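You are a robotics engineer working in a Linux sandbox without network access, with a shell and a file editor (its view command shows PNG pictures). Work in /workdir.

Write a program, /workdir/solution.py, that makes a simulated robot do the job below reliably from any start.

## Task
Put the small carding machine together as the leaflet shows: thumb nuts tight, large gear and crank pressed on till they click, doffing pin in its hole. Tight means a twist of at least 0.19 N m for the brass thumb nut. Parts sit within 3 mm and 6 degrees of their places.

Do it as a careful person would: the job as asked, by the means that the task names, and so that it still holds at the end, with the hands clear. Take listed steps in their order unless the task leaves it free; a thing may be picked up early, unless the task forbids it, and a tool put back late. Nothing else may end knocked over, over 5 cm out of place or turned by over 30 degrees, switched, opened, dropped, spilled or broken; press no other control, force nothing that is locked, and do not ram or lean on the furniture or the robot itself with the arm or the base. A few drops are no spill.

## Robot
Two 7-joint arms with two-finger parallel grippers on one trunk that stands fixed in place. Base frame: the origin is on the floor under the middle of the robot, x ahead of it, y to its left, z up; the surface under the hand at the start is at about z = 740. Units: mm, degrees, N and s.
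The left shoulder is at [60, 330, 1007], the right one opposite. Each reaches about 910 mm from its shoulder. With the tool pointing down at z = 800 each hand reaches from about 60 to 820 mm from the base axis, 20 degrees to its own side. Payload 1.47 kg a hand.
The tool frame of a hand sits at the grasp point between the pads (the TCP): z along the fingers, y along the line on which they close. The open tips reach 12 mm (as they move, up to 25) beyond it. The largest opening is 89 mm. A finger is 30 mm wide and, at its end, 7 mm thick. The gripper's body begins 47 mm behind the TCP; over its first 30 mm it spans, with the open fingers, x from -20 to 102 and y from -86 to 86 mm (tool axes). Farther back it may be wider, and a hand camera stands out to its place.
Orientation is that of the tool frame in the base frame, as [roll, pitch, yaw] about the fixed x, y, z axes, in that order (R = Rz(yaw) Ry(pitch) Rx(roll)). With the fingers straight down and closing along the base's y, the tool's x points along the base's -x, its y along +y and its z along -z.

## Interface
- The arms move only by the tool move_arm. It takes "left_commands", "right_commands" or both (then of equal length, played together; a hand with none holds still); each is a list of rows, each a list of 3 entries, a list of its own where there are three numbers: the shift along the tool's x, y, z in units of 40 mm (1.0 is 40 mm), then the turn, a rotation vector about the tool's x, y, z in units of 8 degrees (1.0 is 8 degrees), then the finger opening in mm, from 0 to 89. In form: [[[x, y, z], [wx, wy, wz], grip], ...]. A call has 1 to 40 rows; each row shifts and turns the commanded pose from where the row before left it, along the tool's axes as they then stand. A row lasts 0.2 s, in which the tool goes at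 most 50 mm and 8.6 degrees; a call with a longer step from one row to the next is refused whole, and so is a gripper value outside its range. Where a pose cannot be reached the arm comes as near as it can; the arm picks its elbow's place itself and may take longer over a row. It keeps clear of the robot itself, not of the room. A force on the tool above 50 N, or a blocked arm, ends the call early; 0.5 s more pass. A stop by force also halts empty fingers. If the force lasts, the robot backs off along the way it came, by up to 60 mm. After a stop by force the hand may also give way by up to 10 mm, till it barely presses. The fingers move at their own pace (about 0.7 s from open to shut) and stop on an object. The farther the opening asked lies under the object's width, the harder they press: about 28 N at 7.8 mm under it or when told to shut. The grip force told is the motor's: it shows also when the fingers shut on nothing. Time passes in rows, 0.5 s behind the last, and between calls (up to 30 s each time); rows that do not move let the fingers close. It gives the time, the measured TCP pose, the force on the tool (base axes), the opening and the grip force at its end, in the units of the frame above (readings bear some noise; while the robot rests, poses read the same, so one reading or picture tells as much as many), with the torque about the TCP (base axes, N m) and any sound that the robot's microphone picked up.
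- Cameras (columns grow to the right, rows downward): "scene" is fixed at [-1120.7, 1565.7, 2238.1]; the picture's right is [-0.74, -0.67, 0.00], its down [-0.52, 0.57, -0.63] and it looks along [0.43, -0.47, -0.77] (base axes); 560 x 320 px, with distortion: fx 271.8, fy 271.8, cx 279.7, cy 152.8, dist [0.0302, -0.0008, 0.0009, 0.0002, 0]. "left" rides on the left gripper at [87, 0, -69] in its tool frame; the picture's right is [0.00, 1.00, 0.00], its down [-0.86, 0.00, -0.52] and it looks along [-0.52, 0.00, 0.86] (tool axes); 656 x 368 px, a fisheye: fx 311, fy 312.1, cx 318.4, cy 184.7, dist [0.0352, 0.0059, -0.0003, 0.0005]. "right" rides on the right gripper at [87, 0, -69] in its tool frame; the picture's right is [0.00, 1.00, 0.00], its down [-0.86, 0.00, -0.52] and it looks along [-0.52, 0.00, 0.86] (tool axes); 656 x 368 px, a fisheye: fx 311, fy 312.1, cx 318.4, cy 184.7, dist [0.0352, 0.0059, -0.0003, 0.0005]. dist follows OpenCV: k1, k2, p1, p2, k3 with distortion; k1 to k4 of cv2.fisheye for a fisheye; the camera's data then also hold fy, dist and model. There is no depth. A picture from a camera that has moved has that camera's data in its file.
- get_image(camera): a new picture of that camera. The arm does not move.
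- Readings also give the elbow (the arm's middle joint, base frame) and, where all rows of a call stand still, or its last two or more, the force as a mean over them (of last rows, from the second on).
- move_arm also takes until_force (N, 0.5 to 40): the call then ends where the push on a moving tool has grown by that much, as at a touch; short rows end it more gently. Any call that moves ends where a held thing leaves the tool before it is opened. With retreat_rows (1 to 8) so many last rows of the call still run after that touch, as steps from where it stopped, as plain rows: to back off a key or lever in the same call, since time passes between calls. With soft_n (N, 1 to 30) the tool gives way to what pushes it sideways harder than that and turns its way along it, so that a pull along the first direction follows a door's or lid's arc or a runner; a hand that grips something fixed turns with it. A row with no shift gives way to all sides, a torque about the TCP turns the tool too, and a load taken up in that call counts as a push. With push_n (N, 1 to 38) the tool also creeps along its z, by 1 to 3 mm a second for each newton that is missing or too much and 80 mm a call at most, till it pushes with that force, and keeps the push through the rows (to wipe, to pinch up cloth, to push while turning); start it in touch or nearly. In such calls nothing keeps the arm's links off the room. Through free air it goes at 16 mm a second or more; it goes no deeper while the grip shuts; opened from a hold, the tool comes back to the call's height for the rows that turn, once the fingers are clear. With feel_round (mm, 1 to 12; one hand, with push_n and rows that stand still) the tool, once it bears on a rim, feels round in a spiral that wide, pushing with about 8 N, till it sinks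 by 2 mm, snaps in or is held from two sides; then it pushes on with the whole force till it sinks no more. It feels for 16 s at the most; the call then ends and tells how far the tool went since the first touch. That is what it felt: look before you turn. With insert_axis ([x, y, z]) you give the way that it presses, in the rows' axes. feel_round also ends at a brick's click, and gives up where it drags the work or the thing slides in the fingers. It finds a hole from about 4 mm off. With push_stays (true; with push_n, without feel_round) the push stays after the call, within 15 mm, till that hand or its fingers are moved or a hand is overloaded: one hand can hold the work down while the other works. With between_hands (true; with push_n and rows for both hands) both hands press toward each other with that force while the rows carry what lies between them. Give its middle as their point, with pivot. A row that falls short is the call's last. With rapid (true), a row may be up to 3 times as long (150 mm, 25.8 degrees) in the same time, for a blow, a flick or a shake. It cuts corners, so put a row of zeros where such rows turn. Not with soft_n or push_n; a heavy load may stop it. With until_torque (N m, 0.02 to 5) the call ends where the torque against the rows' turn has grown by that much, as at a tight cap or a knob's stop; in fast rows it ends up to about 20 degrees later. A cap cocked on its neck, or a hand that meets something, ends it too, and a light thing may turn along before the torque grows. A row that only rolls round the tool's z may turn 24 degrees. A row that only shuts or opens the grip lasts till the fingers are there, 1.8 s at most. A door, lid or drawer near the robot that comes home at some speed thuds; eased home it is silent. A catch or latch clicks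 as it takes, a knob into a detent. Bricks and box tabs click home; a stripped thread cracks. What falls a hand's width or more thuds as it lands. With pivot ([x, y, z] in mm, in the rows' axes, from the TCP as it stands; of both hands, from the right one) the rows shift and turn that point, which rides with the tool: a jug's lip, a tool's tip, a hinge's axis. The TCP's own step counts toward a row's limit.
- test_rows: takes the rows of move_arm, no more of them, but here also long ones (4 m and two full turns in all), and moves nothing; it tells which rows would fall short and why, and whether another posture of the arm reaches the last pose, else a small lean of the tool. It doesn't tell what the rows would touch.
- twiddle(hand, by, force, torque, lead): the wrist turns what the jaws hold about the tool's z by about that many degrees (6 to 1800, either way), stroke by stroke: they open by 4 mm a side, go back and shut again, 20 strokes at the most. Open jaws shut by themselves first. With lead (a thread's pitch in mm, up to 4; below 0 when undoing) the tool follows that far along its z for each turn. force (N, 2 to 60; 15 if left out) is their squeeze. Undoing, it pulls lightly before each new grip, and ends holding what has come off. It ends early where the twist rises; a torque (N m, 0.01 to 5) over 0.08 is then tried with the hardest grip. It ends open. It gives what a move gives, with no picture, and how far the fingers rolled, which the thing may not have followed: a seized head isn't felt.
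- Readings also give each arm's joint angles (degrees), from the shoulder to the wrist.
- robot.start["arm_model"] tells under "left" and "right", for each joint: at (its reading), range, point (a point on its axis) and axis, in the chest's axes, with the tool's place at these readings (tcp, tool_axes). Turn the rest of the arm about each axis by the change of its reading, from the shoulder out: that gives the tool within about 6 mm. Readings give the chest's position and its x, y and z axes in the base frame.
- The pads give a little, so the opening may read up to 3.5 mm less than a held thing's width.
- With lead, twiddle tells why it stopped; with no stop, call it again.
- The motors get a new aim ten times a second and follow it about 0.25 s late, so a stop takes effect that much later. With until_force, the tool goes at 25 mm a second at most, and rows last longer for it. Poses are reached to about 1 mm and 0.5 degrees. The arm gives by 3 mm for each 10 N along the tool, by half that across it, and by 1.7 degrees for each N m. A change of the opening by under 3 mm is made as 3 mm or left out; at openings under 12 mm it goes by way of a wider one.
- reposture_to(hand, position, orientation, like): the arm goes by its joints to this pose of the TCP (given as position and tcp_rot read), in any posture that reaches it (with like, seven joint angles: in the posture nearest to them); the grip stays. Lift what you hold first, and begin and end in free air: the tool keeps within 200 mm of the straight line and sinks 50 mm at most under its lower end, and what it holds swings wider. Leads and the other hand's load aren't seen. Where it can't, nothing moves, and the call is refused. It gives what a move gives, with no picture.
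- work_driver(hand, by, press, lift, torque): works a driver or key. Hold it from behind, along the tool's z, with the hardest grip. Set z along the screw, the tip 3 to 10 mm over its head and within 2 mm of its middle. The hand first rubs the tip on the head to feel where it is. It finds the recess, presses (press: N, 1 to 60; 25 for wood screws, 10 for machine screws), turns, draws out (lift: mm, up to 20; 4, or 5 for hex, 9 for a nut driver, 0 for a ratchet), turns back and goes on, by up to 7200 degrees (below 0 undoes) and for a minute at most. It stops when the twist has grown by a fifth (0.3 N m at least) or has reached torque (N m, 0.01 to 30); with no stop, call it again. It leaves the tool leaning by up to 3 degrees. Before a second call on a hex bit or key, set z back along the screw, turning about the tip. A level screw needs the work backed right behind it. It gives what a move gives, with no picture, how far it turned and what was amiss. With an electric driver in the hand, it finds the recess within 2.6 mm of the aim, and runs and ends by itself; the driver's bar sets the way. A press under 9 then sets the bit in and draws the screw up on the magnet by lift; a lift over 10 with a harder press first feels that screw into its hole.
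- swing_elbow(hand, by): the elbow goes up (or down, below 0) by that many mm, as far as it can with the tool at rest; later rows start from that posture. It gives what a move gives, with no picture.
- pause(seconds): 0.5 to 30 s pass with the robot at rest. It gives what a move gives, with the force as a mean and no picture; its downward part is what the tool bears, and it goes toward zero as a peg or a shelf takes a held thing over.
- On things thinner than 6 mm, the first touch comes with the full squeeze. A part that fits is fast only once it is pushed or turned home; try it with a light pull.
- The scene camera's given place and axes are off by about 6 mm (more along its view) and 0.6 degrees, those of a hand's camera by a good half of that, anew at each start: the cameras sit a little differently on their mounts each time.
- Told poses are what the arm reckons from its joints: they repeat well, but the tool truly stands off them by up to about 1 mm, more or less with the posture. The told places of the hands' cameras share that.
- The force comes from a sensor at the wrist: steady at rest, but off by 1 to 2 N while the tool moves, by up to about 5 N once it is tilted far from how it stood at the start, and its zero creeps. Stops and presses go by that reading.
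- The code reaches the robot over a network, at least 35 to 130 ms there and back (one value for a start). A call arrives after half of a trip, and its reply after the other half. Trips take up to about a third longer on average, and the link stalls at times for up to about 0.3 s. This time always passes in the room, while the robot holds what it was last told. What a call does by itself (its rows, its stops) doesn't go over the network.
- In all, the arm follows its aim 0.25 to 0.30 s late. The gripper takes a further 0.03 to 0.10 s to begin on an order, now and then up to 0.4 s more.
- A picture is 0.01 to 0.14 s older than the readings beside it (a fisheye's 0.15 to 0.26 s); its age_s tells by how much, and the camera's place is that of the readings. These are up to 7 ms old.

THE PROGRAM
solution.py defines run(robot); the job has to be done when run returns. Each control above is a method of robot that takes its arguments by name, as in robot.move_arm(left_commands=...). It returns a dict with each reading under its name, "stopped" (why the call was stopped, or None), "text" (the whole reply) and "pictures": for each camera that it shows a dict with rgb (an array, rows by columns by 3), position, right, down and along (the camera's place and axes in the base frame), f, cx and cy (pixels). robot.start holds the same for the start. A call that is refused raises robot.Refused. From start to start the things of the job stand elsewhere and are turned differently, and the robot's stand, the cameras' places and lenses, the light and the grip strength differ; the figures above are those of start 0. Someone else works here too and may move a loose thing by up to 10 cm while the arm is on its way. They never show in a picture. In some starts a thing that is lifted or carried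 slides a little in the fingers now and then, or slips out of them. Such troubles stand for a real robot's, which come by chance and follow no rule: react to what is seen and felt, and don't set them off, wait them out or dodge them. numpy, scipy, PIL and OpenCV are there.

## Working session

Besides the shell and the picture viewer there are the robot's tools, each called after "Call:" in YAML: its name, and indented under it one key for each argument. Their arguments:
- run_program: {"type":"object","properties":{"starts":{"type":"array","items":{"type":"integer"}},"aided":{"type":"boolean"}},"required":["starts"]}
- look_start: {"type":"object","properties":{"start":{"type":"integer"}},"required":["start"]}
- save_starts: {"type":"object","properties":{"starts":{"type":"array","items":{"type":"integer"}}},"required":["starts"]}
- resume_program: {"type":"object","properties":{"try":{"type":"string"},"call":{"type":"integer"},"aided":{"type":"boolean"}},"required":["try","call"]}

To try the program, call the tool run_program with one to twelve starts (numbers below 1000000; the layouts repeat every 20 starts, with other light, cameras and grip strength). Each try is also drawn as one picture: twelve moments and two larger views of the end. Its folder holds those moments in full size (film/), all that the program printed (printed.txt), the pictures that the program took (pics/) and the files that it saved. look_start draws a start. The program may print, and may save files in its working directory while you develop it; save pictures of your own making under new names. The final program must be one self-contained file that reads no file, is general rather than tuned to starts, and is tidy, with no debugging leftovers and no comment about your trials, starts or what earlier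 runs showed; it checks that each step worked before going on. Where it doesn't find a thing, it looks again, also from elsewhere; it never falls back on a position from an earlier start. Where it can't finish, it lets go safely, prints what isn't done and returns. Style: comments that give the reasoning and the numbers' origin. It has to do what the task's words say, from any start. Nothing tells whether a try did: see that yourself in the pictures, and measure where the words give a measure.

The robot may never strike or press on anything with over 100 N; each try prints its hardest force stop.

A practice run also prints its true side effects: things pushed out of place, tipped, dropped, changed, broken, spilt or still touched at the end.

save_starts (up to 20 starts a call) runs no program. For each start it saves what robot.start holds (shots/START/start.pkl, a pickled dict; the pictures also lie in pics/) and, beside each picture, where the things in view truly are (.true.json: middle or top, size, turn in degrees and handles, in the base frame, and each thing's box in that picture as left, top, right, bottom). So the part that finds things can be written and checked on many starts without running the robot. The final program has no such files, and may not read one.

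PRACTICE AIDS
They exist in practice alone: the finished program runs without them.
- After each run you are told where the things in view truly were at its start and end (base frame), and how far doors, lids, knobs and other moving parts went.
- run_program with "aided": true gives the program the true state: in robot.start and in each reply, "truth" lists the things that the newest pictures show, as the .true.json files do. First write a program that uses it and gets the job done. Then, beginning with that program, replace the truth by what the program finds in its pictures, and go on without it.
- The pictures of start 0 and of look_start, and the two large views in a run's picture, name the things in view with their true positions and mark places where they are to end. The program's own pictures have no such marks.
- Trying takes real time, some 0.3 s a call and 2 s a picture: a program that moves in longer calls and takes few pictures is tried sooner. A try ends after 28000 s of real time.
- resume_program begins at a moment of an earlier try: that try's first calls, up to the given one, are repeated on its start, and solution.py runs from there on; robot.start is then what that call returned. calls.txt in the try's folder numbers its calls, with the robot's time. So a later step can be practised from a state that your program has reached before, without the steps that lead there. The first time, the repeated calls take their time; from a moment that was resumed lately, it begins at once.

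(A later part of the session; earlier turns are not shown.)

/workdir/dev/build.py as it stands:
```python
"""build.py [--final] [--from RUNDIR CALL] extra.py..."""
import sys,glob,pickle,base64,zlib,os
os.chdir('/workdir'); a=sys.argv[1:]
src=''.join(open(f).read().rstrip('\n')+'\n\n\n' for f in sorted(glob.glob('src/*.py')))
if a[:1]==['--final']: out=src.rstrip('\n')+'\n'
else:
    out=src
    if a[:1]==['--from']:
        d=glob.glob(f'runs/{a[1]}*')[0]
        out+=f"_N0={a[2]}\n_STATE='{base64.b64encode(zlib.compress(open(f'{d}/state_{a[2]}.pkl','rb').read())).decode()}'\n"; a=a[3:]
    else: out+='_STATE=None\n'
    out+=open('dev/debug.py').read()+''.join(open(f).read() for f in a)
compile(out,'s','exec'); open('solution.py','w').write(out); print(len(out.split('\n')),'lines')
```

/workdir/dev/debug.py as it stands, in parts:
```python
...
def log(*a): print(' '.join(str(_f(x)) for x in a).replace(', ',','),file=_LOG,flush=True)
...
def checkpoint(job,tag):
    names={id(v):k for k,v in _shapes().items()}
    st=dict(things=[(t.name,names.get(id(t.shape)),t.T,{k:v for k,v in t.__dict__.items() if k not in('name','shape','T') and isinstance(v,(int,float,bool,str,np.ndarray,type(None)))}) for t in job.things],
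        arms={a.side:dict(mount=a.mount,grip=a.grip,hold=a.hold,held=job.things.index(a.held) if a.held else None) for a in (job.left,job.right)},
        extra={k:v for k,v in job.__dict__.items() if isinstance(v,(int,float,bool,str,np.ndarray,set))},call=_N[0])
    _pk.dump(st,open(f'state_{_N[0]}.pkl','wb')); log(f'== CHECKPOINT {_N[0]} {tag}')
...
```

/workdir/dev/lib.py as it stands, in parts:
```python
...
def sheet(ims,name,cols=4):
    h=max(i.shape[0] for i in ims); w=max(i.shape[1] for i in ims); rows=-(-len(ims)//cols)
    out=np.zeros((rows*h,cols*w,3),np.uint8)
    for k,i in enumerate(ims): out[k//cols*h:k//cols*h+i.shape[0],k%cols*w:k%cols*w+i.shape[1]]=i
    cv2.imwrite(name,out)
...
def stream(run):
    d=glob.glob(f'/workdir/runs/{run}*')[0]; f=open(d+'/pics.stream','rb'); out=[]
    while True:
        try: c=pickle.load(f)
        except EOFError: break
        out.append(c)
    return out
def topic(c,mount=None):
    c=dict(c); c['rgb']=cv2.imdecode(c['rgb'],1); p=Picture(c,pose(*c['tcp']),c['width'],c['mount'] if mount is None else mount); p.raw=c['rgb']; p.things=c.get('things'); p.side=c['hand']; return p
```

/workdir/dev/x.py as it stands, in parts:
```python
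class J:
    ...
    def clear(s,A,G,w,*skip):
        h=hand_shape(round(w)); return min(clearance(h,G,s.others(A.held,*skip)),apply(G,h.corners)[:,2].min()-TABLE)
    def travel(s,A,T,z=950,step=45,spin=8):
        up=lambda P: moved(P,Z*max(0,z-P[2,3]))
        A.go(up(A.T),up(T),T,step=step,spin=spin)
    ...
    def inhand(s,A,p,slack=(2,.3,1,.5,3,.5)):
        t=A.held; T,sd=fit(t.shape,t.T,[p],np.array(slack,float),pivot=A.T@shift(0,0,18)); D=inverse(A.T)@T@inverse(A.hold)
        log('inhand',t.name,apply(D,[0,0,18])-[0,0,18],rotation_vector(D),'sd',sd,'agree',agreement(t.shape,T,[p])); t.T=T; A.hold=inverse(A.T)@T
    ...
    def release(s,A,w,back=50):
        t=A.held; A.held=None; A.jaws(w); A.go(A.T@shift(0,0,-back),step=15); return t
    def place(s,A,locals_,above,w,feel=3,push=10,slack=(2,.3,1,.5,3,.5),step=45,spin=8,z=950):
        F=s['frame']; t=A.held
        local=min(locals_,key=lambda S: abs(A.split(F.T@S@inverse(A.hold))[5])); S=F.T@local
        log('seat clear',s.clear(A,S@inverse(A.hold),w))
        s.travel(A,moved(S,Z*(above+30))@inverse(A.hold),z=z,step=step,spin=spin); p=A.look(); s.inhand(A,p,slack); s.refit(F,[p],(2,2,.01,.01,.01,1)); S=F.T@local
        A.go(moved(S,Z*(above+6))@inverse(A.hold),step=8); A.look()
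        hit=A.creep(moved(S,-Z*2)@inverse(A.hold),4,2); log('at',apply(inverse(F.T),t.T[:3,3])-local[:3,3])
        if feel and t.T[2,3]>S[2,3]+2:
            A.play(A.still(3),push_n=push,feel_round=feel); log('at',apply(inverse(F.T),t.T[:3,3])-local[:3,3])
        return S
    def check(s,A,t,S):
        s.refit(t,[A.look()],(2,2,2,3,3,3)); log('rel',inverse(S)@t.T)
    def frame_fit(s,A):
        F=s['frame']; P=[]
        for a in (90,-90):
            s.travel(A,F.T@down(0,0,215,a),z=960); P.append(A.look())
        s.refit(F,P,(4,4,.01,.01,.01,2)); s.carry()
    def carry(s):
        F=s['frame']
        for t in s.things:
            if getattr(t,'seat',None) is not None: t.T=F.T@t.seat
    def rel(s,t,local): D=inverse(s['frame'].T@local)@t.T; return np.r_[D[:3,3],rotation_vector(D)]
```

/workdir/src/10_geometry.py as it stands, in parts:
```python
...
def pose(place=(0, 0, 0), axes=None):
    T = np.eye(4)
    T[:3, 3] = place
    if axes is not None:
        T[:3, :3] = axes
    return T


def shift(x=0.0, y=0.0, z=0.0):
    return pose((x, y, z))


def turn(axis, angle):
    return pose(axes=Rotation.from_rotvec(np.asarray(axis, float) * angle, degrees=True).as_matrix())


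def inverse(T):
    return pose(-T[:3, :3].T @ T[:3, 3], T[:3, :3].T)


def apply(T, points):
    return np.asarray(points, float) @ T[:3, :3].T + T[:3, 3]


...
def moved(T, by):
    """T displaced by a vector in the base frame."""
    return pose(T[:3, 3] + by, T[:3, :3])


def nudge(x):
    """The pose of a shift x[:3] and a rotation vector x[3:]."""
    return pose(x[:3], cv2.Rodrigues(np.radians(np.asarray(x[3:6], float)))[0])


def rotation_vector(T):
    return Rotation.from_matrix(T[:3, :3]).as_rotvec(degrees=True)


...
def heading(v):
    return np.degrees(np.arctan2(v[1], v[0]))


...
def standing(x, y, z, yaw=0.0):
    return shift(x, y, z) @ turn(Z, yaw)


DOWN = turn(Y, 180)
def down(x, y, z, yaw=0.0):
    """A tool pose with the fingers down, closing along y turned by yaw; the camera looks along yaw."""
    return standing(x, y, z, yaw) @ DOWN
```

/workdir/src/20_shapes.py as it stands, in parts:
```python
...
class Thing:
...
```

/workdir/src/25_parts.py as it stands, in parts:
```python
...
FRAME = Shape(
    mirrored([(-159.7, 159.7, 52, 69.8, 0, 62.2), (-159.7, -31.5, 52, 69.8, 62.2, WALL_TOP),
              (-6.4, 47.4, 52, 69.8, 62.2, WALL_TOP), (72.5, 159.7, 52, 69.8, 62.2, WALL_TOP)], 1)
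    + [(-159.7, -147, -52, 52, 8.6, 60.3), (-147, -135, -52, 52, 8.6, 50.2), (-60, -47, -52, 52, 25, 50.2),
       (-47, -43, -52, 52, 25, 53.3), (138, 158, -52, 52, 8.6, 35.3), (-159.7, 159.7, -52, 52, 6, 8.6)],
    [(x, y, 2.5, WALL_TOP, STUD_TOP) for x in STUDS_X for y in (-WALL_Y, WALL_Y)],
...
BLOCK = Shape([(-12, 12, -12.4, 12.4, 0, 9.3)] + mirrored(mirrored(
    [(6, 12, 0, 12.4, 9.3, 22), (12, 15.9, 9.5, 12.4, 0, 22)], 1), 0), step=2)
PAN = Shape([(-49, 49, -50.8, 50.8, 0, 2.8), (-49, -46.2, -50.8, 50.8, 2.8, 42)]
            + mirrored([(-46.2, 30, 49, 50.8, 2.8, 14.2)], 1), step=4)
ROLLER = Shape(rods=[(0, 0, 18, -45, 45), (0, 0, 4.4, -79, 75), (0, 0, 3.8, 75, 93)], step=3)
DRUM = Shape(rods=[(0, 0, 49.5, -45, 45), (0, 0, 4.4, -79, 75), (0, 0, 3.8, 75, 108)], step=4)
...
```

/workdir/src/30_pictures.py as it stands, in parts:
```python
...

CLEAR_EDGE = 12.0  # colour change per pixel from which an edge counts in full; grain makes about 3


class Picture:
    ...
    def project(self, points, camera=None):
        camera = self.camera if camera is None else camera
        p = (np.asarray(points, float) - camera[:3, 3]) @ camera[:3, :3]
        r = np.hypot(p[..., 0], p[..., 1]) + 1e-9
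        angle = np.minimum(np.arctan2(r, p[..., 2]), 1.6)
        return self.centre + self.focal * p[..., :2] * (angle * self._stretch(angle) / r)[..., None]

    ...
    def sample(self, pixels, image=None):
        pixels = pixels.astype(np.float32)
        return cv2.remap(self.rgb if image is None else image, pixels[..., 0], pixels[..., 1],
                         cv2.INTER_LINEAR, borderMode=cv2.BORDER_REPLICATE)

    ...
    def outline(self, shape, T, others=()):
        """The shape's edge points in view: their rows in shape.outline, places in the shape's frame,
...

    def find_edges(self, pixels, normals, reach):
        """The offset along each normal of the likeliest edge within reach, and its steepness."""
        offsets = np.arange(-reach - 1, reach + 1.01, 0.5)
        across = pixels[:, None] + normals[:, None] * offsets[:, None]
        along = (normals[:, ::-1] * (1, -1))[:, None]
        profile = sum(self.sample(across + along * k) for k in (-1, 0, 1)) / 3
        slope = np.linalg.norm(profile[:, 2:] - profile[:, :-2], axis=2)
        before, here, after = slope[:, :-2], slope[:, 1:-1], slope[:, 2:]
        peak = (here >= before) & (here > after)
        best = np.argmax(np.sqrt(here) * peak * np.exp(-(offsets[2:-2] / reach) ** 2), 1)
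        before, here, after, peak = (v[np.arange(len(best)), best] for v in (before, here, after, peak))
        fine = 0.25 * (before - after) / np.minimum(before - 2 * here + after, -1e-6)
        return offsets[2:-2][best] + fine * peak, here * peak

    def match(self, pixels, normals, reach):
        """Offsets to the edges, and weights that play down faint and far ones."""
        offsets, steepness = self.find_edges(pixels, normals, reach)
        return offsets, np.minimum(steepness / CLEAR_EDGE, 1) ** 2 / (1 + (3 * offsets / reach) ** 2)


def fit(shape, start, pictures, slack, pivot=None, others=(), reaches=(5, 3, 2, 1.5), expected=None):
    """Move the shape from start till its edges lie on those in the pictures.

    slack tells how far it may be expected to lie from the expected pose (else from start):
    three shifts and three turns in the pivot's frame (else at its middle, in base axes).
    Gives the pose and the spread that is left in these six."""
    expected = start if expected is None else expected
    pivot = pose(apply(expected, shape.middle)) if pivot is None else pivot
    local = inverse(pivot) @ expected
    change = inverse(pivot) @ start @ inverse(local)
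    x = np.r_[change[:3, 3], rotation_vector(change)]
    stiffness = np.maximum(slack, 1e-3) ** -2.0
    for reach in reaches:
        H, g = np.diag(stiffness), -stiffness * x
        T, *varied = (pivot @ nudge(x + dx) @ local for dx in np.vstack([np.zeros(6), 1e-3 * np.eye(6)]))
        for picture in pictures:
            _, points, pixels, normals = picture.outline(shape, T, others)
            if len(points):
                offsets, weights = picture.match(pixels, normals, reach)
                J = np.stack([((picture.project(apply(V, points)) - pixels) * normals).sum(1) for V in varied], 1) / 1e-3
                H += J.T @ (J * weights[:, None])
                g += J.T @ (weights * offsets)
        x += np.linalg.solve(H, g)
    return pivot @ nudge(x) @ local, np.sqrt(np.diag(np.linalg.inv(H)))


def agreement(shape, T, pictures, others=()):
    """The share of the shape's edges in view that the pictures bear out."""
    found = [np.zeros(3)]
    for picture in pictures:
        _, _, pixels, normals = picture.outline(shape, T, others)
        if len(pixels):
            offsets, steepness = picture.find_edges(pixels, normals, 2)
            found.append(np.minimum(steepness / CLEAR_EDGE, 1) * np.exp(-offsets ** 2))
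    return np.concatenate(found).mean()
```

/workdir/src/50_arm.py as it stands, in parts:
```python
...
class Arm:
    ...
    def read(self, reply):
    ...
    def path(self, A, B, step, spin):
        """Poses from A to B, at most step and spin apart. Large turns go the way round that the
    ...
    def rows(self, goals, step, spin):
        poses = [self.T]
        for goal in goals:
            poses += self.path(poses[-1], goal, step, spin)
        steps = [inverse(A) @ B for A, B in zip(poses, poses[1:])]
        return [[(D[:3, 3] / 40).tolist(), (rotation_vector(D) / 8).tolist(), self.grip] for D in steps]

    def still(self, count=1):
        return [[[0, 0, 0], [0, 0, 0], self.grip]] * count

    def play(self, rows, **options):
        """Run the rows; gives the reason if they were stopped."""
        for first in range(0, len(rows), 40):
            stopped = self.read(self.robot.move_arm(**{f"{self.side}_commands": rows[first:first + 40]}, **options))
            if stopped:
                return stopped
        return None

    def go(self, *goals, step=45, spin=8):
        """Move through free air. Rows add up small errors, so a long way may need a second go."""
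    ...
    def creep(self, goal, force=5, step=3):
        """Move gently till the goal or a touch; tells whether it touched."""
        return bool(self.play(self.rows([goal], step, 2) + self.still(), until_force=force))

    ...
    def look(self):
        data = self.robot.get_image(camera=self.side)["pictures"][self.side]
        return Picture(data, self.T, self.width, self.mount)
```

View /workdir/tmp/a.png

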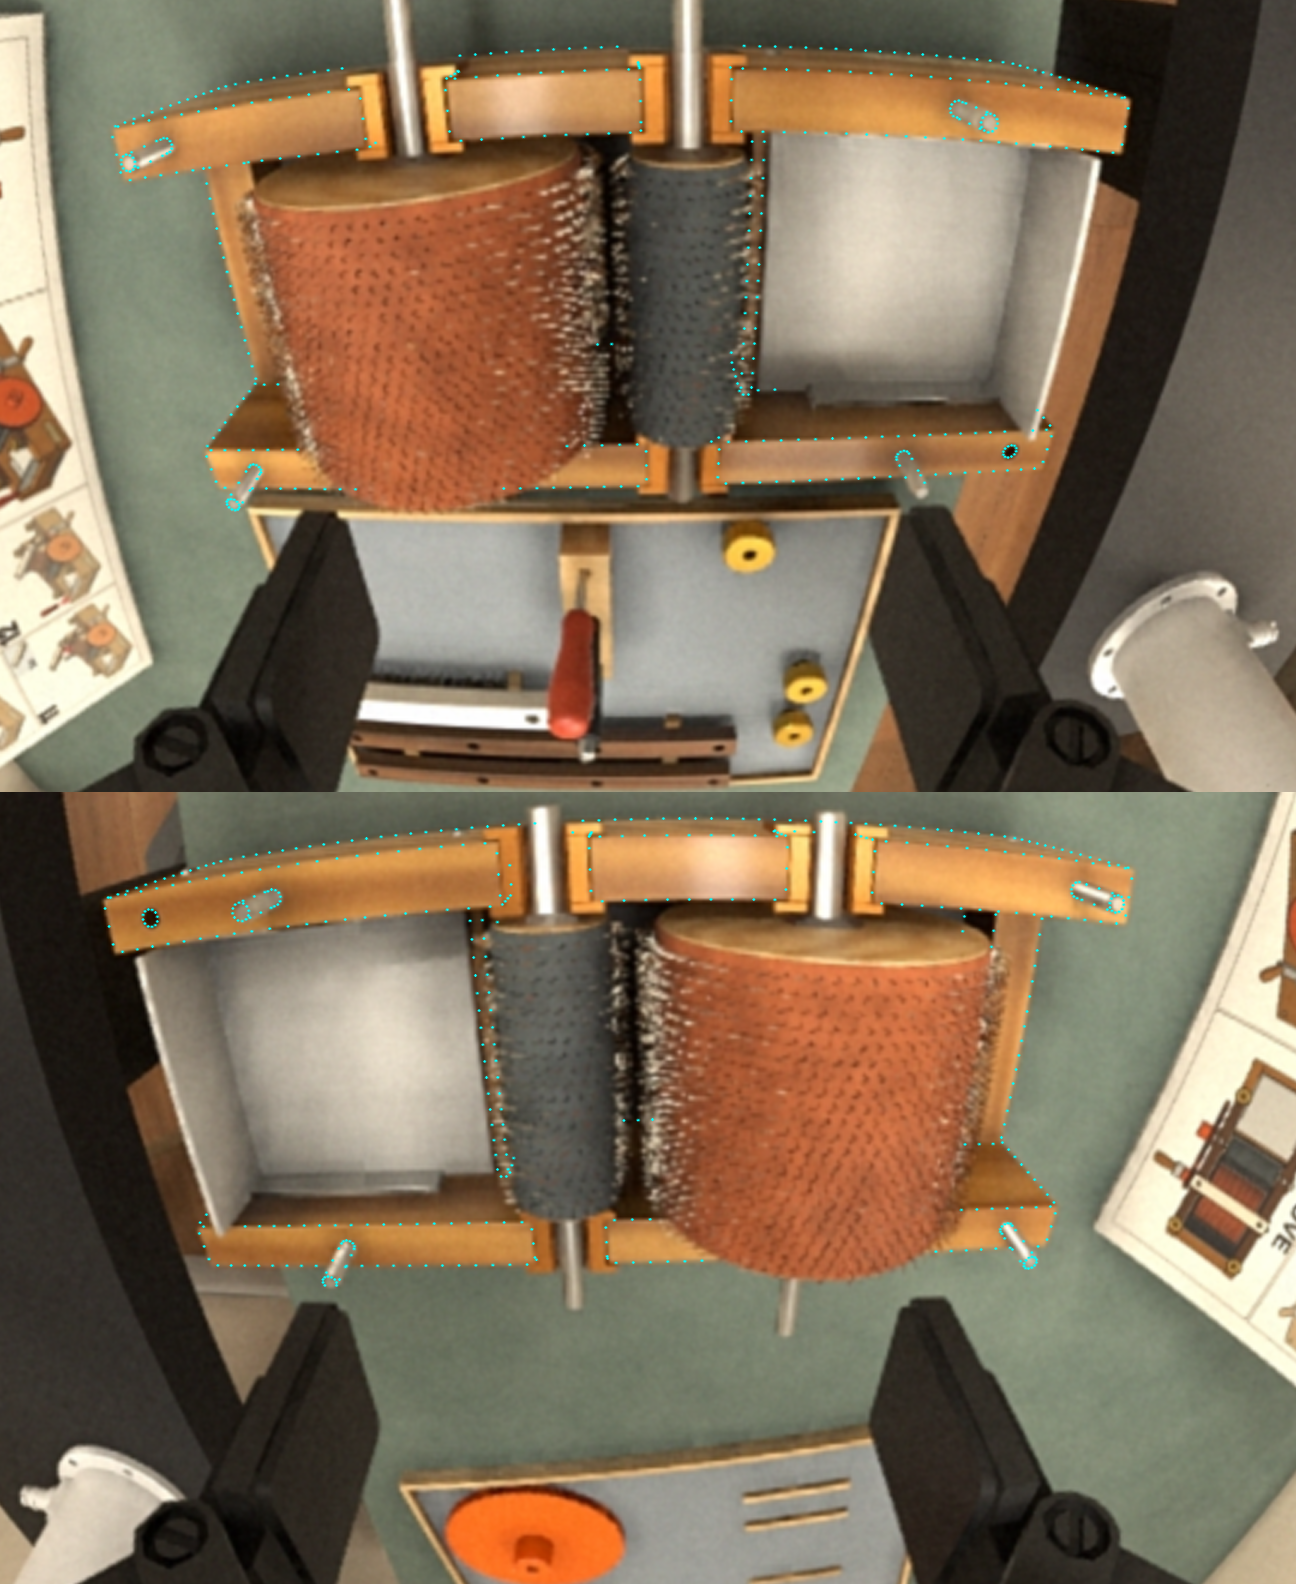

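```bash
cd /workdir && python3 - <<'E'
s=open('src/30_pictures.py').read()
a=s.index('    def find_edges'); b=s.index('    def match(')
s=s[:a]+'''    def peaks(self, pixels, normals, reach):
        """Along each normal, in half pixels from -reach to reach: how steep an edge peaks there
        (else 0), and its exact offset."""
        offsets = np.arange(-reach - 1, reach + 1.01, 0.5)
        across = pixels[:, None] + normals[:, None] * offsets[:, None]
        along = (normals[:, ::-1] * (1, -1))[:, None]
        profile = sum(self.sample(across + along * k) for k in (-1, 0, 1)) / 3
        slope = np.linalg.norm(profile[:, 2:] - profile[:, :-2], axis=2)
        before, here, after = slope[:, :-2], slope[:, 1:-1], slope[:, 2:]
        peak = (here >= before) & (here > after)
        return here * peak, offsets[2:-2] + 0.25 * peak * (before - after) / np.minimum(before - 2 * here + after, -1e-6)

    def find_edges(self, pixels, normals, reach):
        """The offset along each normal of the likeliest edge within reach, and its steepness."""
        steepness, offsets = self.peaks(pixels, normals, reach)
        best = np.arange(len(pixels)), np.argmax(np.sqrt(steepness) * np.exp(-(offsets / reach) ** 2), 1)
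        return offsets[best], steepness[best]

'''+s[b:]
a=s.index('def fit('); b=s.index('def agreement(')
s=s[:a]+'''def best_change(peaks, J, slack, x):
    """Search widely for the change of x that puts most edge points on peaks; J tells how each
    point moves with it. Keeps the best guesses and scatters round them, ever more narrowly."""
    random = np.random.default_rng(0)
    pick = random.permutation(len(J))[:500]
    peaks, J = np.minimum(peaks[pick] / CLEAR_EDGE, 1).astype(np.float32) ** 2, J[pick]
    guesses = np.vstack([0 * x, 1.3 * slack * random.normal(size=(2500, len(x))) - x])
    for blur in (2.5, 2.0, 1.5, 1.2, 1.0, 0.8):
        worth = np.zeros_like(peaks)
        for k in range(-int(4 * blur), int(4 * blur) + 1):
            worth = np.maximum(worth, np.roll(peaks, k, 1) * np.exp(-(k / 2 / blur) ** 2))
        worth[:, [0, -1]] = 0
        column = np.clip(2 * J @ guesses.T + peaks.shape[1] / 2, 0, peaks.shape[1] - 1).astype(int)
        score = np.take_along_axis(worth, column, 1).sum(0) - (((x + guesses) / slack) ** 2).sum(1)
        best = guesses[np.argsort(-score)[:40]]
        scatter = np.linalg.cholesky(np.linalg.inv(J.T @ J / len(J) * (2.5 / blur) ** 2 + np.diag((3 / slack) ** 2)))
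        guesses = np.vstack([best, best.repeat(20, 0) + random.normal(size=(800, len(x))) @ scatter.T])
    return best[0]


def fit(shape, start, pictures, slack, pivot=None, others=(), expected=None, searches=1):
    """Move the shape from start till its edges lie on those in the pictures.

    slack tells how far it may be expected to lie from the expected pose (else from start):
    three shifts and three turns in the pivot's frame (else at its middle, in base axes).
    Gives the pose and the spread that is left in these six."""
    expected = start if expected is None else expected
    pivot = pose(apply(expected, shape.middle)) if pivot is None else pivot
    local = inverse(pivot) @ expected
    change = inverse(pivot) @ start @ inverse(local)
    x = np.r_[change[:3, 3], rotation_vector(change)]
    slack = spread = np.maximum(slack, 1e-3)
    for reach in [WIDE_REACH] * searches + [2.5, 2, 1.5]:
        T, *varied = (pivot @ nudge(x + dx) @ local for dx in np.vstack([np.zeros(6), 1e-3 * np.eye(6)]))
        J, found = [], []
        for picture in pictures:
            _, points, pixels, normals = picture.outline(shape, T, others)
            if len(points):
                J.append(np.stack([((picture.project(apply(V, points)) - pixels) * normals).sum(1) / 1e-3
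                                   for V in varied], 1))
                found.append(picture.peaks(pixels, normals, reach)[0] if reach == WIDE_REACH
                             else np.stack(picture.match(pixels, normals, reach), 1))
        if not J:
            break
        J, found = np.concatenate(J), np.concatenate(found)
        if reach == WIDE_REACH:
            x = x + best_change(found, J, slack, x)
        else:
            offsets, weights = found.T
            H = J.T @ (J * weights[:, None]) + np.diag(slack ** -2.0)
            x = x + np.linalg.solve(H, J.T @ (weights * offsets) - x / slack ** 2)
            spread = np.sqrt(np.diag(np.linalg.inv(H)))
    return pivot @ nudge(x) @ local, spread


'''+s[b:]
s=s.replace("grain makes about 3\n","grain makes about 3\nWIDE_REACH = 30  # pixels: some 20 mm from the usual viewing distance\n")
open('src/30_pictures.py','w').write(s)
E
cat > tmp/v.py <<'E'
import sys,time; sys.path.insert(0,'dev')
from lib import *
S=stream('013'); P=[topic(c) for c in S]
things=[Thing(n,{'b':BLOCK,'d':DRUM,'r':ROLLER,'p':PAN}[n[0]],T) for n,T in P[0].things if n in('b0','b1','b2','b3','drum','roller','pan')]
for T in (standing(452.2,40.6,740,0.1),standing(456,38,740,-2),standing(445,49,740,4)):
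  for ps in (P[:2],P[:1],P[3:4]):
    t=time.time(); T2,sd=fit(FRAME,T,ps,np.array([5,5,.01,.01,.01,2.5]),others=things); print(T2[:2,3].round(2),round(heading(T2[:3,0]),2),round(agreement(FRAME,T2,ps,things),2),round(time.time()-t,2))
E
python3 tmp/v.py
cat > dev/e6.py <<'E'
def run(robot):
    j=J(robot); L,R=j.left,j.right; F=j['frame']
    for n,(x,y) in zip(('b0','b1','b2','b3'),[(-19,61),(-19,-61),(60,61),(60,-61)]): j[n].seat=standing(x,y,62.2)
    j['pan'].seat=shift(-97,0,50.2); j['roller'].seat=shift(-19,0,78)@turn(X,90); j['drum'].seat=shift(60,0,78)@turn(X,90); j.carry()
    try:
        j.travel(R,down(380,-330,1000,180)); L.grip=89
        j.frame_fit(L)
        for n,y in (('r0',-61),('r1',61)):
            t=j[n]; j.pick(L,t,[down(-27,0,6+24.9,180)],30)
            local=standing(20.5,y,84.3); S=F.T@local; H=lambda h: moved(S,Z*h)@inverse(L.hold)
            j.travel(L,H(50)); j.inhand(L,L.look(),(2,.3,.5,.3,2,.3)); L.go(H(26),step=5); L.look(); log('rel',j.rel(t,local))
            L.go(H(24),step=1); log('rel',j.rel(t,local))
            hit=L.creep(H(11),3,1); log('rel',j.rel(t,local)); L.look()
            for k in range(3):
                if t.T[2,3]<S[2,3]+12.5: break
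                goals=[moved(L.T,[r*np.cos(a),r*np.sin(a),0])@turn(Z,0.4*np.sin(a*0.77)) for a,r in zip(np.arange(1,17)*np.pi/4,np.linspace(.4,1.2+k*.5,16))]
                L.play(L.rows(goals+[L.T],5,5),push_n=3); log('rel',j.rel(t,local))
            j.release(L,23); t.T=S; j.check(L,t,S); t.seat=local; j.carry(); checkpoint(j,n)
        for n,y in (('p0',-61),('p1',61)):
            t=j[n]; j.pick(L,t,[down(0,0,46+24.9,a) for a in range(0,360,30)],24)
            S=j.place(L,[standing(60,y,85.8,a) for a in range(0,360,30)],11,22,feel=2,push=8,slack=(2,.3,.5,.5,2,.01)); j.release(L,22); j.check(L,t,S); t.seat=standing(60,y,85.8); checkpoint(j,n)
        t=j['brush']; j.pick(L,t,[down(0,0,14+24.9,a) for a in (90,-90)],34)
        S=j.place(L,[standing(60,0,132.8,a) for a in (0,180)],10,30,feel=2,push=8); j.release(L,30); j.check(L,t,S); t.seat=standing(60,0,132.8); checkpoint(j,'brush')
        t=j['pin']; j.pick(L,t,[down(0,0,90+24.9,a) for a in range(0,360,30)],30,lift=50,slack=(4,4,.5,3,3,.01))
        S=j.place(L,[standing(-143,61,84.3-45,a) for a in range(0,360,30)],45,28,feel=2,push=6,slack=(2,.3,.5,1,3,.01),z=1030); j.release(L,28); j.check(L,t,S); checkpoint(j,'pin')
    except Trouble as e: log('TROUBLE',e); L.look(); R.look()
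E
sed -i 's/s.refit(F,\[p\],(2,2,.01,.01,.01,1)); S=F.T@local/S=F.T@local/' dev/x.py
python3 dev/build.py --from 011 153 dev/x.py dev/e6.py
```

```text
[451.28  43.62] 1.32 0.71 0.27
[450.81  43.86] 1.27 0.75 0.07
[451.06  44.35] 1.29 0.48 0.04
[451.4   43.67] 1.32 0.71 0.12
[451.09  43.9 ] 1.29 0.74 0.07
[451.34  44.64] 1.44 0.46 0.04
[451.35  43.67] 1.32 0.71 0.12
[450.85  43.9 ] 1.27 0.75 0.07
[450.74  44.27] 1.23 0.48 0.05
703 lines
```

Call:
resume_program:
  try: "011_start14"
  call: 153

```text
start 14: the program ran to its end; ended at 485 s after 102 calls; force stops 0; side effects: none; picture: runs/014_start14/film.png
truly, at the start (base frame, mm): carder frame middle [495.0, -57.0, 792.0], turned -19.0 degrees; bronze bearing block middle [342.0, 422.0, 757.0], turned 12.0 degrees; bronze bearing block middle [424.0, 263.0, 757.0], turned -9.0 degrees; bronze bearing block middle [397.0, 320.0, 757.0], turned -90.0 degrees; bronze bearing block middle [362.0, 261.0, 757.0], turned -139.0 degrees; white feed pan middle [591.0, 244.0, 767.0], turned -90.0 degrees; small toothed roller middle [558.0, -286.0, 767.0], turned -81.0 degrees; large toothed drum middle [570.0, -411.0, 800.0], turned -81.0 degrees; dark cap rail middle [512.0, 419.0, 759.0], turned 0.0 degrees; black brush post middle [472.0, 280.0, 795.0], turned -90.0 degrees; dark cap rail middle [512.0, 375.0, 759.0], turned 0.0 degrees; black brush post middle [472.0, 244.0, 795.0], turned -90.0 degrees; small orange gear middle [425.0, -420.0, 755.0], turned -37.0 degrees; small packing brush middle [569.0, 329.0, 760.0], turned -90.0 degrees; red doffing pin middle [474.0, 206.0, 805.0], turned -90.0 degrees; brass thumb nut middle [301.0, 270.0, 751.0], turned -64.0 degrees
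truly, at the end (base frame, mm): carder frame middle [453.0, 43.0, 792.0], turned 1.0 degrees; bronze bearing block middle [514.0, -17.0, 813.0], turned 1.0 degrees; bronze bearing block middle [432.0, 104.0, 813.0], turned -179.0 degrees; bronze bearing block middle [435.0, -19.0, 813.0], turned 1.0 degrees; bronze bearing block middle [511.0, 106.0, 813.0], turned -178.0 degrees; white feed pan middle [355.0, 41.0, 811.0], turned 1.0 degrees; small toothed roller middle [433.0, 36.0, 818.0], turned 1.0 degrees; large toothed drum middle [513.0, 28.0, 818.0], turned 1.0 degrees; dark cap rail middle [472.0, 105.0, 830.0], turned 1.0 degrees; black brush post middle [511.0, 106.0, 861.0], turned -89.0 degrees; dark cap rail middle [474.0, -17.0, 830.0], turned 1.0 degrees; black brush post middle [514.0, -16.0, 861.0], turned -59.0 degrees; small orange gear middle [425.0, -420.0, 755.0], turned -37.0 degrees; small packing brush middle [513.0, 44.0, 887.0], turned -179.0 degrees; red doffing pin middle [308.0, 100.0, 828.0], turned -89.0 degrees; brass thumb nut middle [301.0, 270.0, 751.0], turned -64.0 degrees
```

```bash
cd /workdir && grep -E -v ' image |move_ (left|right)_co?=[0-9]+ \[|pause|grasp|until_f=6' runs/014_start14/log.txt | cut -c1-300
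```

```text
refit frame <[451.4,43.7,740.0] hx1.3 z[0.0,0.0,1.0]> moved [-1.78,3.92,-0.0] [-0.0,0.0,1.26] sd [0.07,0.04,0.01,0.01,0.01,0.02] agree 0.71
refit r0 <[510.4,375.5,753.1] hx0.2 z[0.001,0.0,1.0]> moved [-0.13,0.26,0.06] [-0.0,0.05,0.17] sd [0.26,0.07,0.27,0.2,0.15,0.07] agree 0.81
inhand r0 [0.33,-0.48,0.07] [0.02,-0.69,-0.34] sd [0.25,0.08,0.31,0.3,0.54,0.08] agree 0.7
rel [0.13,0.51,26.3,0.01,0.03,0.19]
rel [-0.19,-0.48,24.2,0.01,0.03,-0.21]
  #172 t349 l move_ left_co=15 until_f=3 [445.6,-17.7,866.0] [-179.7,-0.8,1.5] F [-0.3,-0.2,-0.1] M [0.04,-0.03,0.0] w 17.9 28.0 q7 68 el [239,326,1245]
rel [-0.23,0.16,11.16,0.01,0.13,0.29]
refit r0 <[472.6,-16.9,823.3] hx1.6 z[0.017,0.001,1.0]> moved [-0.67,-0.05,-1.01] [-0.04,0.97,0.22] sd [0.37,0.28,0.87,2.82,0.47,0.08] agree 0.75
rel <[-0.7,-0.0,-1.0] hx0.2 z[0.017,0.0,1.0]>
== CHECKPOINT 176 r0
refit r1 <[510.5,418.6,753.0] hx-0.1 z[0.0,0.0,1.0]> moved [-0.04,-0.57,0.01] [-0.0,0.02,-0.1] sd [0.24,0.08,0.27,0.2,0.14,0.07] agree 0.81
inhand r1 [-0.59,-0.04,0.14] [0.0,-1.08,-0.11] sd [0.22,0.08,0.3,0.3,0.49,0.08] agree 0.73
rel [-0.21,0.03,25.54,-0.1,0.29,-0.03]
rel [0.56,0.32,23.98,0.0,-0.01,0.07]
  #189 t373 l move_ left_co=14 until_f=3 [443.1,104.2,866.6] [179.9,-1.2,1.2] F [-1.1,-0.1,-0.1] M [0.02,-0.15,0.0] w 17.9 27.9 q7 46 el [151,352,1290]
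rel [-0.55,-0.3,10.88,0.0,-0.01,-0.03]
refit r1 <[470.9,104.4,824.3] hx1.2 z[0.002,0.003,1.0]> moved [0.46,-0.7,0.05] [-0.14,0.1,-0.1] sd [0.36,0.27,0.85,2.64,0.43,0.07] agree 0.76
rel <[0.4,-0.7,0.1] hx-0.1 z[0.002,0.002,1.0]>
== CHECKPOINT 193 r1
refit p0 <[470.6,244.2,759.9] hx0.0 z[-0.0,-0.0,1.0]> moved [-0.31,0.08,-0.05] [0.01,-0.01,0.0] sd [0.15,0.23,0.29,0.18,0.17,5.0] agree 0.74
seat clear 3.95
inhand p0 [-0.71,0.33,0.01] [0.27,0.28,0.0] sd [0.47,0.1,0.46,0.2,0.41,0.01] agree 0.54
  #205 t395 l move_ left_co=11 until_f=4 [512.6,-16.3,896.3] [179.6,0.1,-28.8] F [-0.3,0.1,1.0] M [0.02,-0.06,0.0] w 14.0 28.3 q7 33 el [273,329,1215] STOP 11 (left hand): touch
at [-0.09,-0.26,-0.16]
refit p0 <[509.9,-13.7,825.1] hx31.3 z[0.042,-0.035,0.999]> moved [-2.77,2.45,-0.56] [2.03,2.45,0.0] sd [0.83,0.46,1.47,0.78,1.42,3.0] agree 0.65
rel <[-1.3,3.4,-0.7] hx0.0 z[0.018,-0.051,0.999]>
== CHECKPOINT 208 p0
refit p1 <[470.5,280.5,760.0] hx0.0 z[-0.001,0.001,1.0]> moved [-0.43,0.34,-0.0] [-0.04,-0.03,0.0] sd [0.24,0.15,0.29,0.17,0.18,5.0] agree 0.74
seat clear 4.87
inhand p1 [-0.61,0.12,0.04] [0.02,0.66,0.0] sd [0.44,0.1,0.47,0.2,0.42,0.01] agree 0.56
  #220 t416 l move_ left_co=11 until_f=4 [509.7,106.0,897.3] [179.8,0.8,-28.7] F [-0.2,0.3,0.7] M [-0.03,-0.06,0.01] w 14.0 27.5 q7 21 el [219,390,1252] STOP 11 (left hand): touch
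at [-0.2,0.02,-0.02]
refit p1 <[505.5,108.5,825.2] hx1.4 z[0.068,-0.042,0.997]> moved [-4.21,2.43,-0.57] [2.39,4.15,0.01] sd [0.77,0.42,1.4,0.73,1.34,3.0] agree 0.73
rel <[-4.4,2.6,-0.6] hx0.1 z[0.067,-0.043,0.997]>
== CHECKPOINT 223 p1
refit brush <[567.7,329.6,746.9] hx-89.9 z[0.0,-0.0,1.0]> moved [-0.02,0.32,-0.05] [0.0,0.01,0.05] sd [0.14,0.07,0.23,0.2,0.16,0.07] agree 0.88
seat clear 10.0
inhand brush [0.73,0.15,0.66] [0.01,0.57,-0.01] sd [0.13,0.08,0.51,0.49,0.51,0.09] agree 0.75
  #235 t438 l move_ left_co=10 until_f=4 [512.4,44.9,913.4] [179.9,0.3,-88.7] F [-0.3,0.0,-0.2] M [0.02,-0.03,-0.01] w 21.8 28.2 q7 -27 el [265,386,1215] STOP 10 (left hand): touch
at [0.29,-1.15,0.39]
refit brush <[511.6,44.5,872.9] hx-178.7 z[0.001,-0.002,1.0]> moved [-0.12,0.57,-0.3] [0.59,0.09,0.01] sd [0.35,0.19,0.49,0.37,1.63,0.07] agree 0.85
rel <[-0.2,0.6,0.1] hx-0.0 z[-0.001,0.002,1.0]>
== CHECKPOINT 238 brush
refit pin <[470.1,208.7,745.1] hx0.1 z[0.046,-0.046,0.998]> moved [-0.4,0.26,0.13] [2.61,2.63,0.0] sd [0.38,0.24,0.48,0.3,0.47,0.01] agree 0.57
seat clear 10.0
inhand pin [0.09,0.07,-0.13] [0.36,-1.59,0.0] sd [0.5,0.12,0.43,0.13,0.34,0.01] agree 0.59
  #250 t459 l move_ left_co=28 until_f=4 [306.7,101.4,937.9] [179.5,-1.2,-28.4] F [-0.5,0.3,0.0] M [-0.04,-0.07,0.0] w 18.3 27.5 q7 38 el [102,471,1266] STOP 6 (left hand): touch
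at [-0.31,-0.75,43.32]
  #251 t480 l move_ left_co=3 push_n=6 feel_ro=2 [308.7,100.0,881.0] [180.0,-1.4,-28.5] F [1.2,3.5,5.7] M [0.16,-0.17,0.0] w 17.9 28.3 q7 34 el [95,431,1285] the left tool went since the first touch: [0.8,-0.7,-2.2]
at [2.51,-1.52,-13.58]
refit pin <[308.7,101.0,766.9] hx1.4 z[-0.006,-0.004,1.0]> moved [-0.84,1.11,1.21] [0.01,-0.11,-0.0] sd [0.68,0.41,1.34,0.56,0.95,3.0] agree 0.48
rel <[1.7,-0.4,-12.4] hx0.1 z[-0.007,-0.004,1.0]>
== CHECKPOINT 255 pin
```

```bash
cd /workdir
cat > dev/e7.py <<'E'
def run(robot):
    j=J(robot); L,R=j.left,j.right; F=j['frame']
    try:
        L.grip=50; tau=10
        for n,x,y,tipz,dia,length in (('sg',60,-75,11.4,21.2,33),('lg',-19,-75,12,25.4,18),('crank',60,-93,4,23.6,15)):
            t=j[n]
            B=F.T@down(x,88,66+22.5,-90); log('brace clear',j.clear(L,B,50)); j.travel(L,moved(B,Z*60)); L.go(B,step=10); L.creep(moved(B,-F.T[:3,1]*8),3,1)
            g=lambda a: standing(0,0,tipz,a)@DOWN@turn(Y,-tau)@shift(0,0,-24.8)
            j.pick(R,t,[g(a) for a in (range(0,360,15) if n!='crank' else (0,))],dia+12,lift=70)
            gx=inverse(R.hold)[:3,0]; a=heading(-gx)
            local=pose((x,y,78),np.array([(0,0,-1),(1,0,0),(0,-1,0)]).T)@turn(Z,-a); S=F.T@local
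            H=lambda h: S@shift(0,0,h)@inverse(R.hold)
            log('seat clear',j.clear(R,H(0),dia+8))
            j.travel(R,moved(H(length+40),Z*60),z=930); R.go(H(length+25),step=15); j.inhand(R,R.look(),(2,.3,.5,.5,2,.5)); R.go(H(length+6),step=4); R.look(); log('rel',j.rel(t,local))
            R.creep(H(0),3,1); log('rel',j.rel(t,local))
            axis=(R.T[:3,:3].T@-S[:3,2]).tolist()
            R.play(R.still(3),push_n=12 if n=='sg' else 36,feel_round=3,insert_axis=axis); log('rel',j.rel(t,local),'left force',R.reply['left_ft_force']); R.look()
            j.release(R,dia+8,30); R.look(); R.go(moved(R.T,Z*80),step=20); R.look(); t.seat=local
            L.go(moved(L.T,F.T[:3,1]*6)); L.go(moved(L.T,Z*80)); checkpoint(j,n)
    except Trouble as e: log('TROUBLE',e); L.look(); R.look()
E
python3 dev/build.py --from 014 193 dev/x.py dev/e7.py
```

```text
697 lines
```

Call:
resume_program:
  try: "014_start14"
  call: 193

```text
start 14: the program ran to its end; ended at 473 s after 55 calls; force stops 1, the hardest at 54 N; side effects: mini rail0 is still touched; picture: runs/015_start14/film.png
truly, at the start (base frame, mm): carder frame middle [495.0, -57.0, 792.0], turned -19.0 degrees; bronze bearing block middle [342.0, 422.0, 757.0], turned 12.0 degrees; bronze bearing block middle [424.0, 263.0, 757.0], turned -9.0 degrees; bronze bearing block middle [397.0, 320.0, 757.0], turned -90.0 degrees; bronze bearing block middle [362.0, 261.0, 757.0], turned -139.0 degrees; white feed pan middle [591.0, 244.0, 767.0], turned -90.0 degrees; small toothed roller middle [558.0, -286.0, 767.0], turned -81.0 degrees; large toothed drum middle [570.0, -411.0, 800.0], turned -81.0 degrees; dark cap rail middle [512.0, 419.0, 759.0], turned 0.0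 degrees; black brush post middle [472.0, 280.0, 795.0], turned -90.0 degrees; dark cap rail middle [512.0, 375.0, 759.0], turned 0.0 degrees; black brush post middle [472.0, 244.0, 795.0], turned -90.0 degrees; small orange gear middle [425.0, -420.0, 755.0], turned -37.0 degrees; small packing brush middle [569.0, 329.0, 760.0], turned -90.0 degrees; red doffing pin middle [474.0, 206.0, 805.0], turned -90.0 degrees; brass thumb nut middle [301.0, 270.0, 751.0], turned -64.0 degrees
truly, at the end (base frame, mm): carder frame middle [453.0, 49.0, 792.0], turned 1.0 degrees; bronze bearing block middle [432.0, 110.0, 813.0], turned -179.0 degrees; bronze bearing block middle [511.0, 111.0, 813.0], turned -179.0 degrees; white feed pan middle [355.0, 46.0, 811.0], turned 2.0 degrees; small toothed roller middle [434.0, 42.0, 818.0], turned 2.0 degrees; large toothed drum middle [513.0, 35.0, 818.0], turned 1.0 degrees; dark cap rail middle [473.0, 110.0, 830.0], turned 1.0 degrees; black brush post middle [472.0, 280.0, 795.0], turned -90.0 degrees; dark cap rail middle [475.0, -12.0, 830.0], turned 1.0 degrees; black brush post middle [472.0, 244.0, 795.0], turned -90.0 degrees; small orange gear middle [515.0, -34.0, 818.0], turned 1.0 degrees; small packing brush middle [569.0, 329.0, 760.0], turned -90.0 degrees; red doffing pin middle [474.0, 206.0, 805.0], turned -90.0 degrees; brass thumb nut middle [301.0, 270.0, 751.0], turned -64.0 degrees; brass thumb nut middle [344.0, 367.0, 755.0], turned -90.0 degrees; brass thumb nut middle [344.0, 317.0, 755.0], turned -90.0 degrees
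```

```bash
cd /workdir && grep -E -v ' image |l move_ left_co?=[0-9]+ \[|right_c=[0-9] \[|pause|until_f=6' runs/015_start14/log.txt | cut -c1-400
```

```text
brace clear 3.2
  #196 t384 l move_ left_co=9 until_f=3 [509.6,129.7,828.5] [-180.0,0.0,91.6] F [-0.6,0.6,0.6] M [0.03,-0.09,-0.02] w 49.9 0.1 q7 91 el [131,170,1248] STOP 6 (left hand): touch
grasp <[430.0,-420.9,781.8] hx-0.0 z[-0.174,0.0,-0.985]> clear 1.98 twist 13.8
refit sg <[426.0,-420.7,746.1] hx-0.0 z[0.001,0.0,1.0]> moved [0.29,0.2,0.14] [-0.02,0.04,-0.0] sd [0.23,0.1,0.27,0.19,0.19,5.0] agree 0.65
seat clear 9.81
  #204 t401 r move_ right_c=22 [515.0,-139.4,883.2] [179.9,-80.0,91.5] F [-1.2,0.5,0.3] M [-0.08,0.02,-0.26] w 21.4 28.0 q7 -146 el [232,-416,1235]
inhand sg [1.17,0.24,0.12] [0.0,0.76,-0.01] sd [0.27,0.1,0.35,0.45,0.77,0.5] agree 0.69
rel [0.39,-0.39,39.23,-0.13,-0.12,0.11]
  #209 t407 r move_ right_c=40 until_f=3 [513.9,-100.7,821.1] [179.5,-79.5,91.7] F [-1.1,-0.3,0.6] M [-0.08,0.02,-0.23] w 21.4 28.2 q7 -152 el [271,-416,1199] STOP 8 (right hand): touch
rel [0.05,-0.32,34.93,-0.04,-0.22,0.09]
  #210 t417 r move_ right_c=3 push_n=12 feel_ro=3 insert_=[0.1822054932972536,-0.0020798445281503116,0.983258273526871] [515.8,-66.7,823.4] [179.6,-78.9,91.5] F [-1.1,-1.1,0.0] M [0.01,0.02,-0.24] w 21.4 28.0 q7 -152 el [276,-404,1198] the right tool went since the first touch: [1.3,34.0,2.8] STOP 3 (right hand): it sank and bears again,or is held from two sides; the commanded pose is now the meas
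rel [1.98,-3.07,1.01,-0.14,0.38,0.08] left force [-1.0,0.8,0.3]
== CHECKPOINT 218 sg
brace clear 3.2
  #221 t430 l move_ left_co=10 until_f=3 [431.2,127.8,828.1] [-179.9,0.0,91.3] F [-0.3,0.6,0.3] M [-0.01,-0.08,0.02] w 49.9 0.2 q7 100 el [83,217,1282] STOP 7 (left hand): touch
grasp <[397.6,-319.3,782.4] hx-0.0 z[-0.174,0.0,-0.985]> clear 2.16 twist -1.82
  #222 t435 r move_ right_c=22 [408.0,-319.4,841.7] [-179.8,9.9,-0.1] F [-0.8,-0.2,0.3] M [0.05,-0.13,0.0] w 37.4 0.1 q7 -3 el [90,-307,1302]
refit lg <[394.3,-319.3,746.6] hx-0.0 z[0.001,0.0,1.0]> moved [1.01,0.03,0.62] [-0.02,0.06,-0.02] sd [0.11,0.09,0.18,0.15,0.15,5.0] agree 0.68
seat clear 10.0
  #229 t448 r move_ right_c=22 [435.7,-126.1,880.5] [-178.8,-79.8,90.8] F [-1.0,0.5,-0.8] M [-0.09,0.03,-0.24] w 25.7 27.6 q7 -154 el [195,-379,1268]
inhand lg [0.37,1.46,0.69] [-0.02,0.28,-0.04] sd [0.08,0.08,0.13,0.16,0.17,0.49] agree 0.66
rel [0.94,-0.18,23.91,-0.17,-0.52,0.05]
  #234 t454 r move_ right_c=25 until_f=3 [435.5,-89.1,821.4] [-179.8,-80.2,91.3] F [-0.9,-0.6,-0.2] M [-0.13,0.02,-0.25] w 25.7 27.9 q7 -162 el [245,-387,1233] STOP 8 (right hand): touch
rel [0.14,-0.87,19.83,-0.16,-0.52,0.07]
  #235 t461 r move_ right_c=3 push_n=36 feel_ro=3 insert_=[0.17018324055296752,0.0029591355182823588,0.9854079907083536] [437.8,-62.2,823.8] [-174.6,-79.0,86.4] F [-1.1,-1.5,-0.6] M [0.06,0.04,-0.19] w 25.7 27.9 q7 -160 el [247,-376,1234] the right tool went since the first touch: [1.5,26.8,2.1] heard: snap STOP 3 (right hand): it sank and bears again,or is held from two sides; the commanded pose 
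rel [1.77,-3.59,-6.94,0.05,0.64,-0.92] left force [0.0,1.1,0.4]
== CHECKPOINT 244 lg
brace clear 3.2
TROUBLE the left arm did not get through: stopped in row 7 (left hand): the force on the tool passed its limit at 54 N (the readings are from after the stop); the commanded pose is now the measured one
```

```bash
cd /workdir
cat > tmp/v.py <<'E'
import sys,time; sys.path.insert(0,'dev')
from lib import *
S=stream('015'); P=[topic(c) for c in S]; print([(i,c['call']) for i,c in enumerate(S)])
sheet([P[i].raw[:,:,::-1] for i in (1,2,4,5,7,8,10,11)],'tmp/a.png',2)
E
python3 tmp/v.py
```

```text
[(0, 198), (1, 206), (2, 208), (3, 211), (4, 214), (5, 216), (6, 223), (7, 231), (8, 233), (9, 236), (10, 239), (11, 241), (12, 247), (13, 248)]
```

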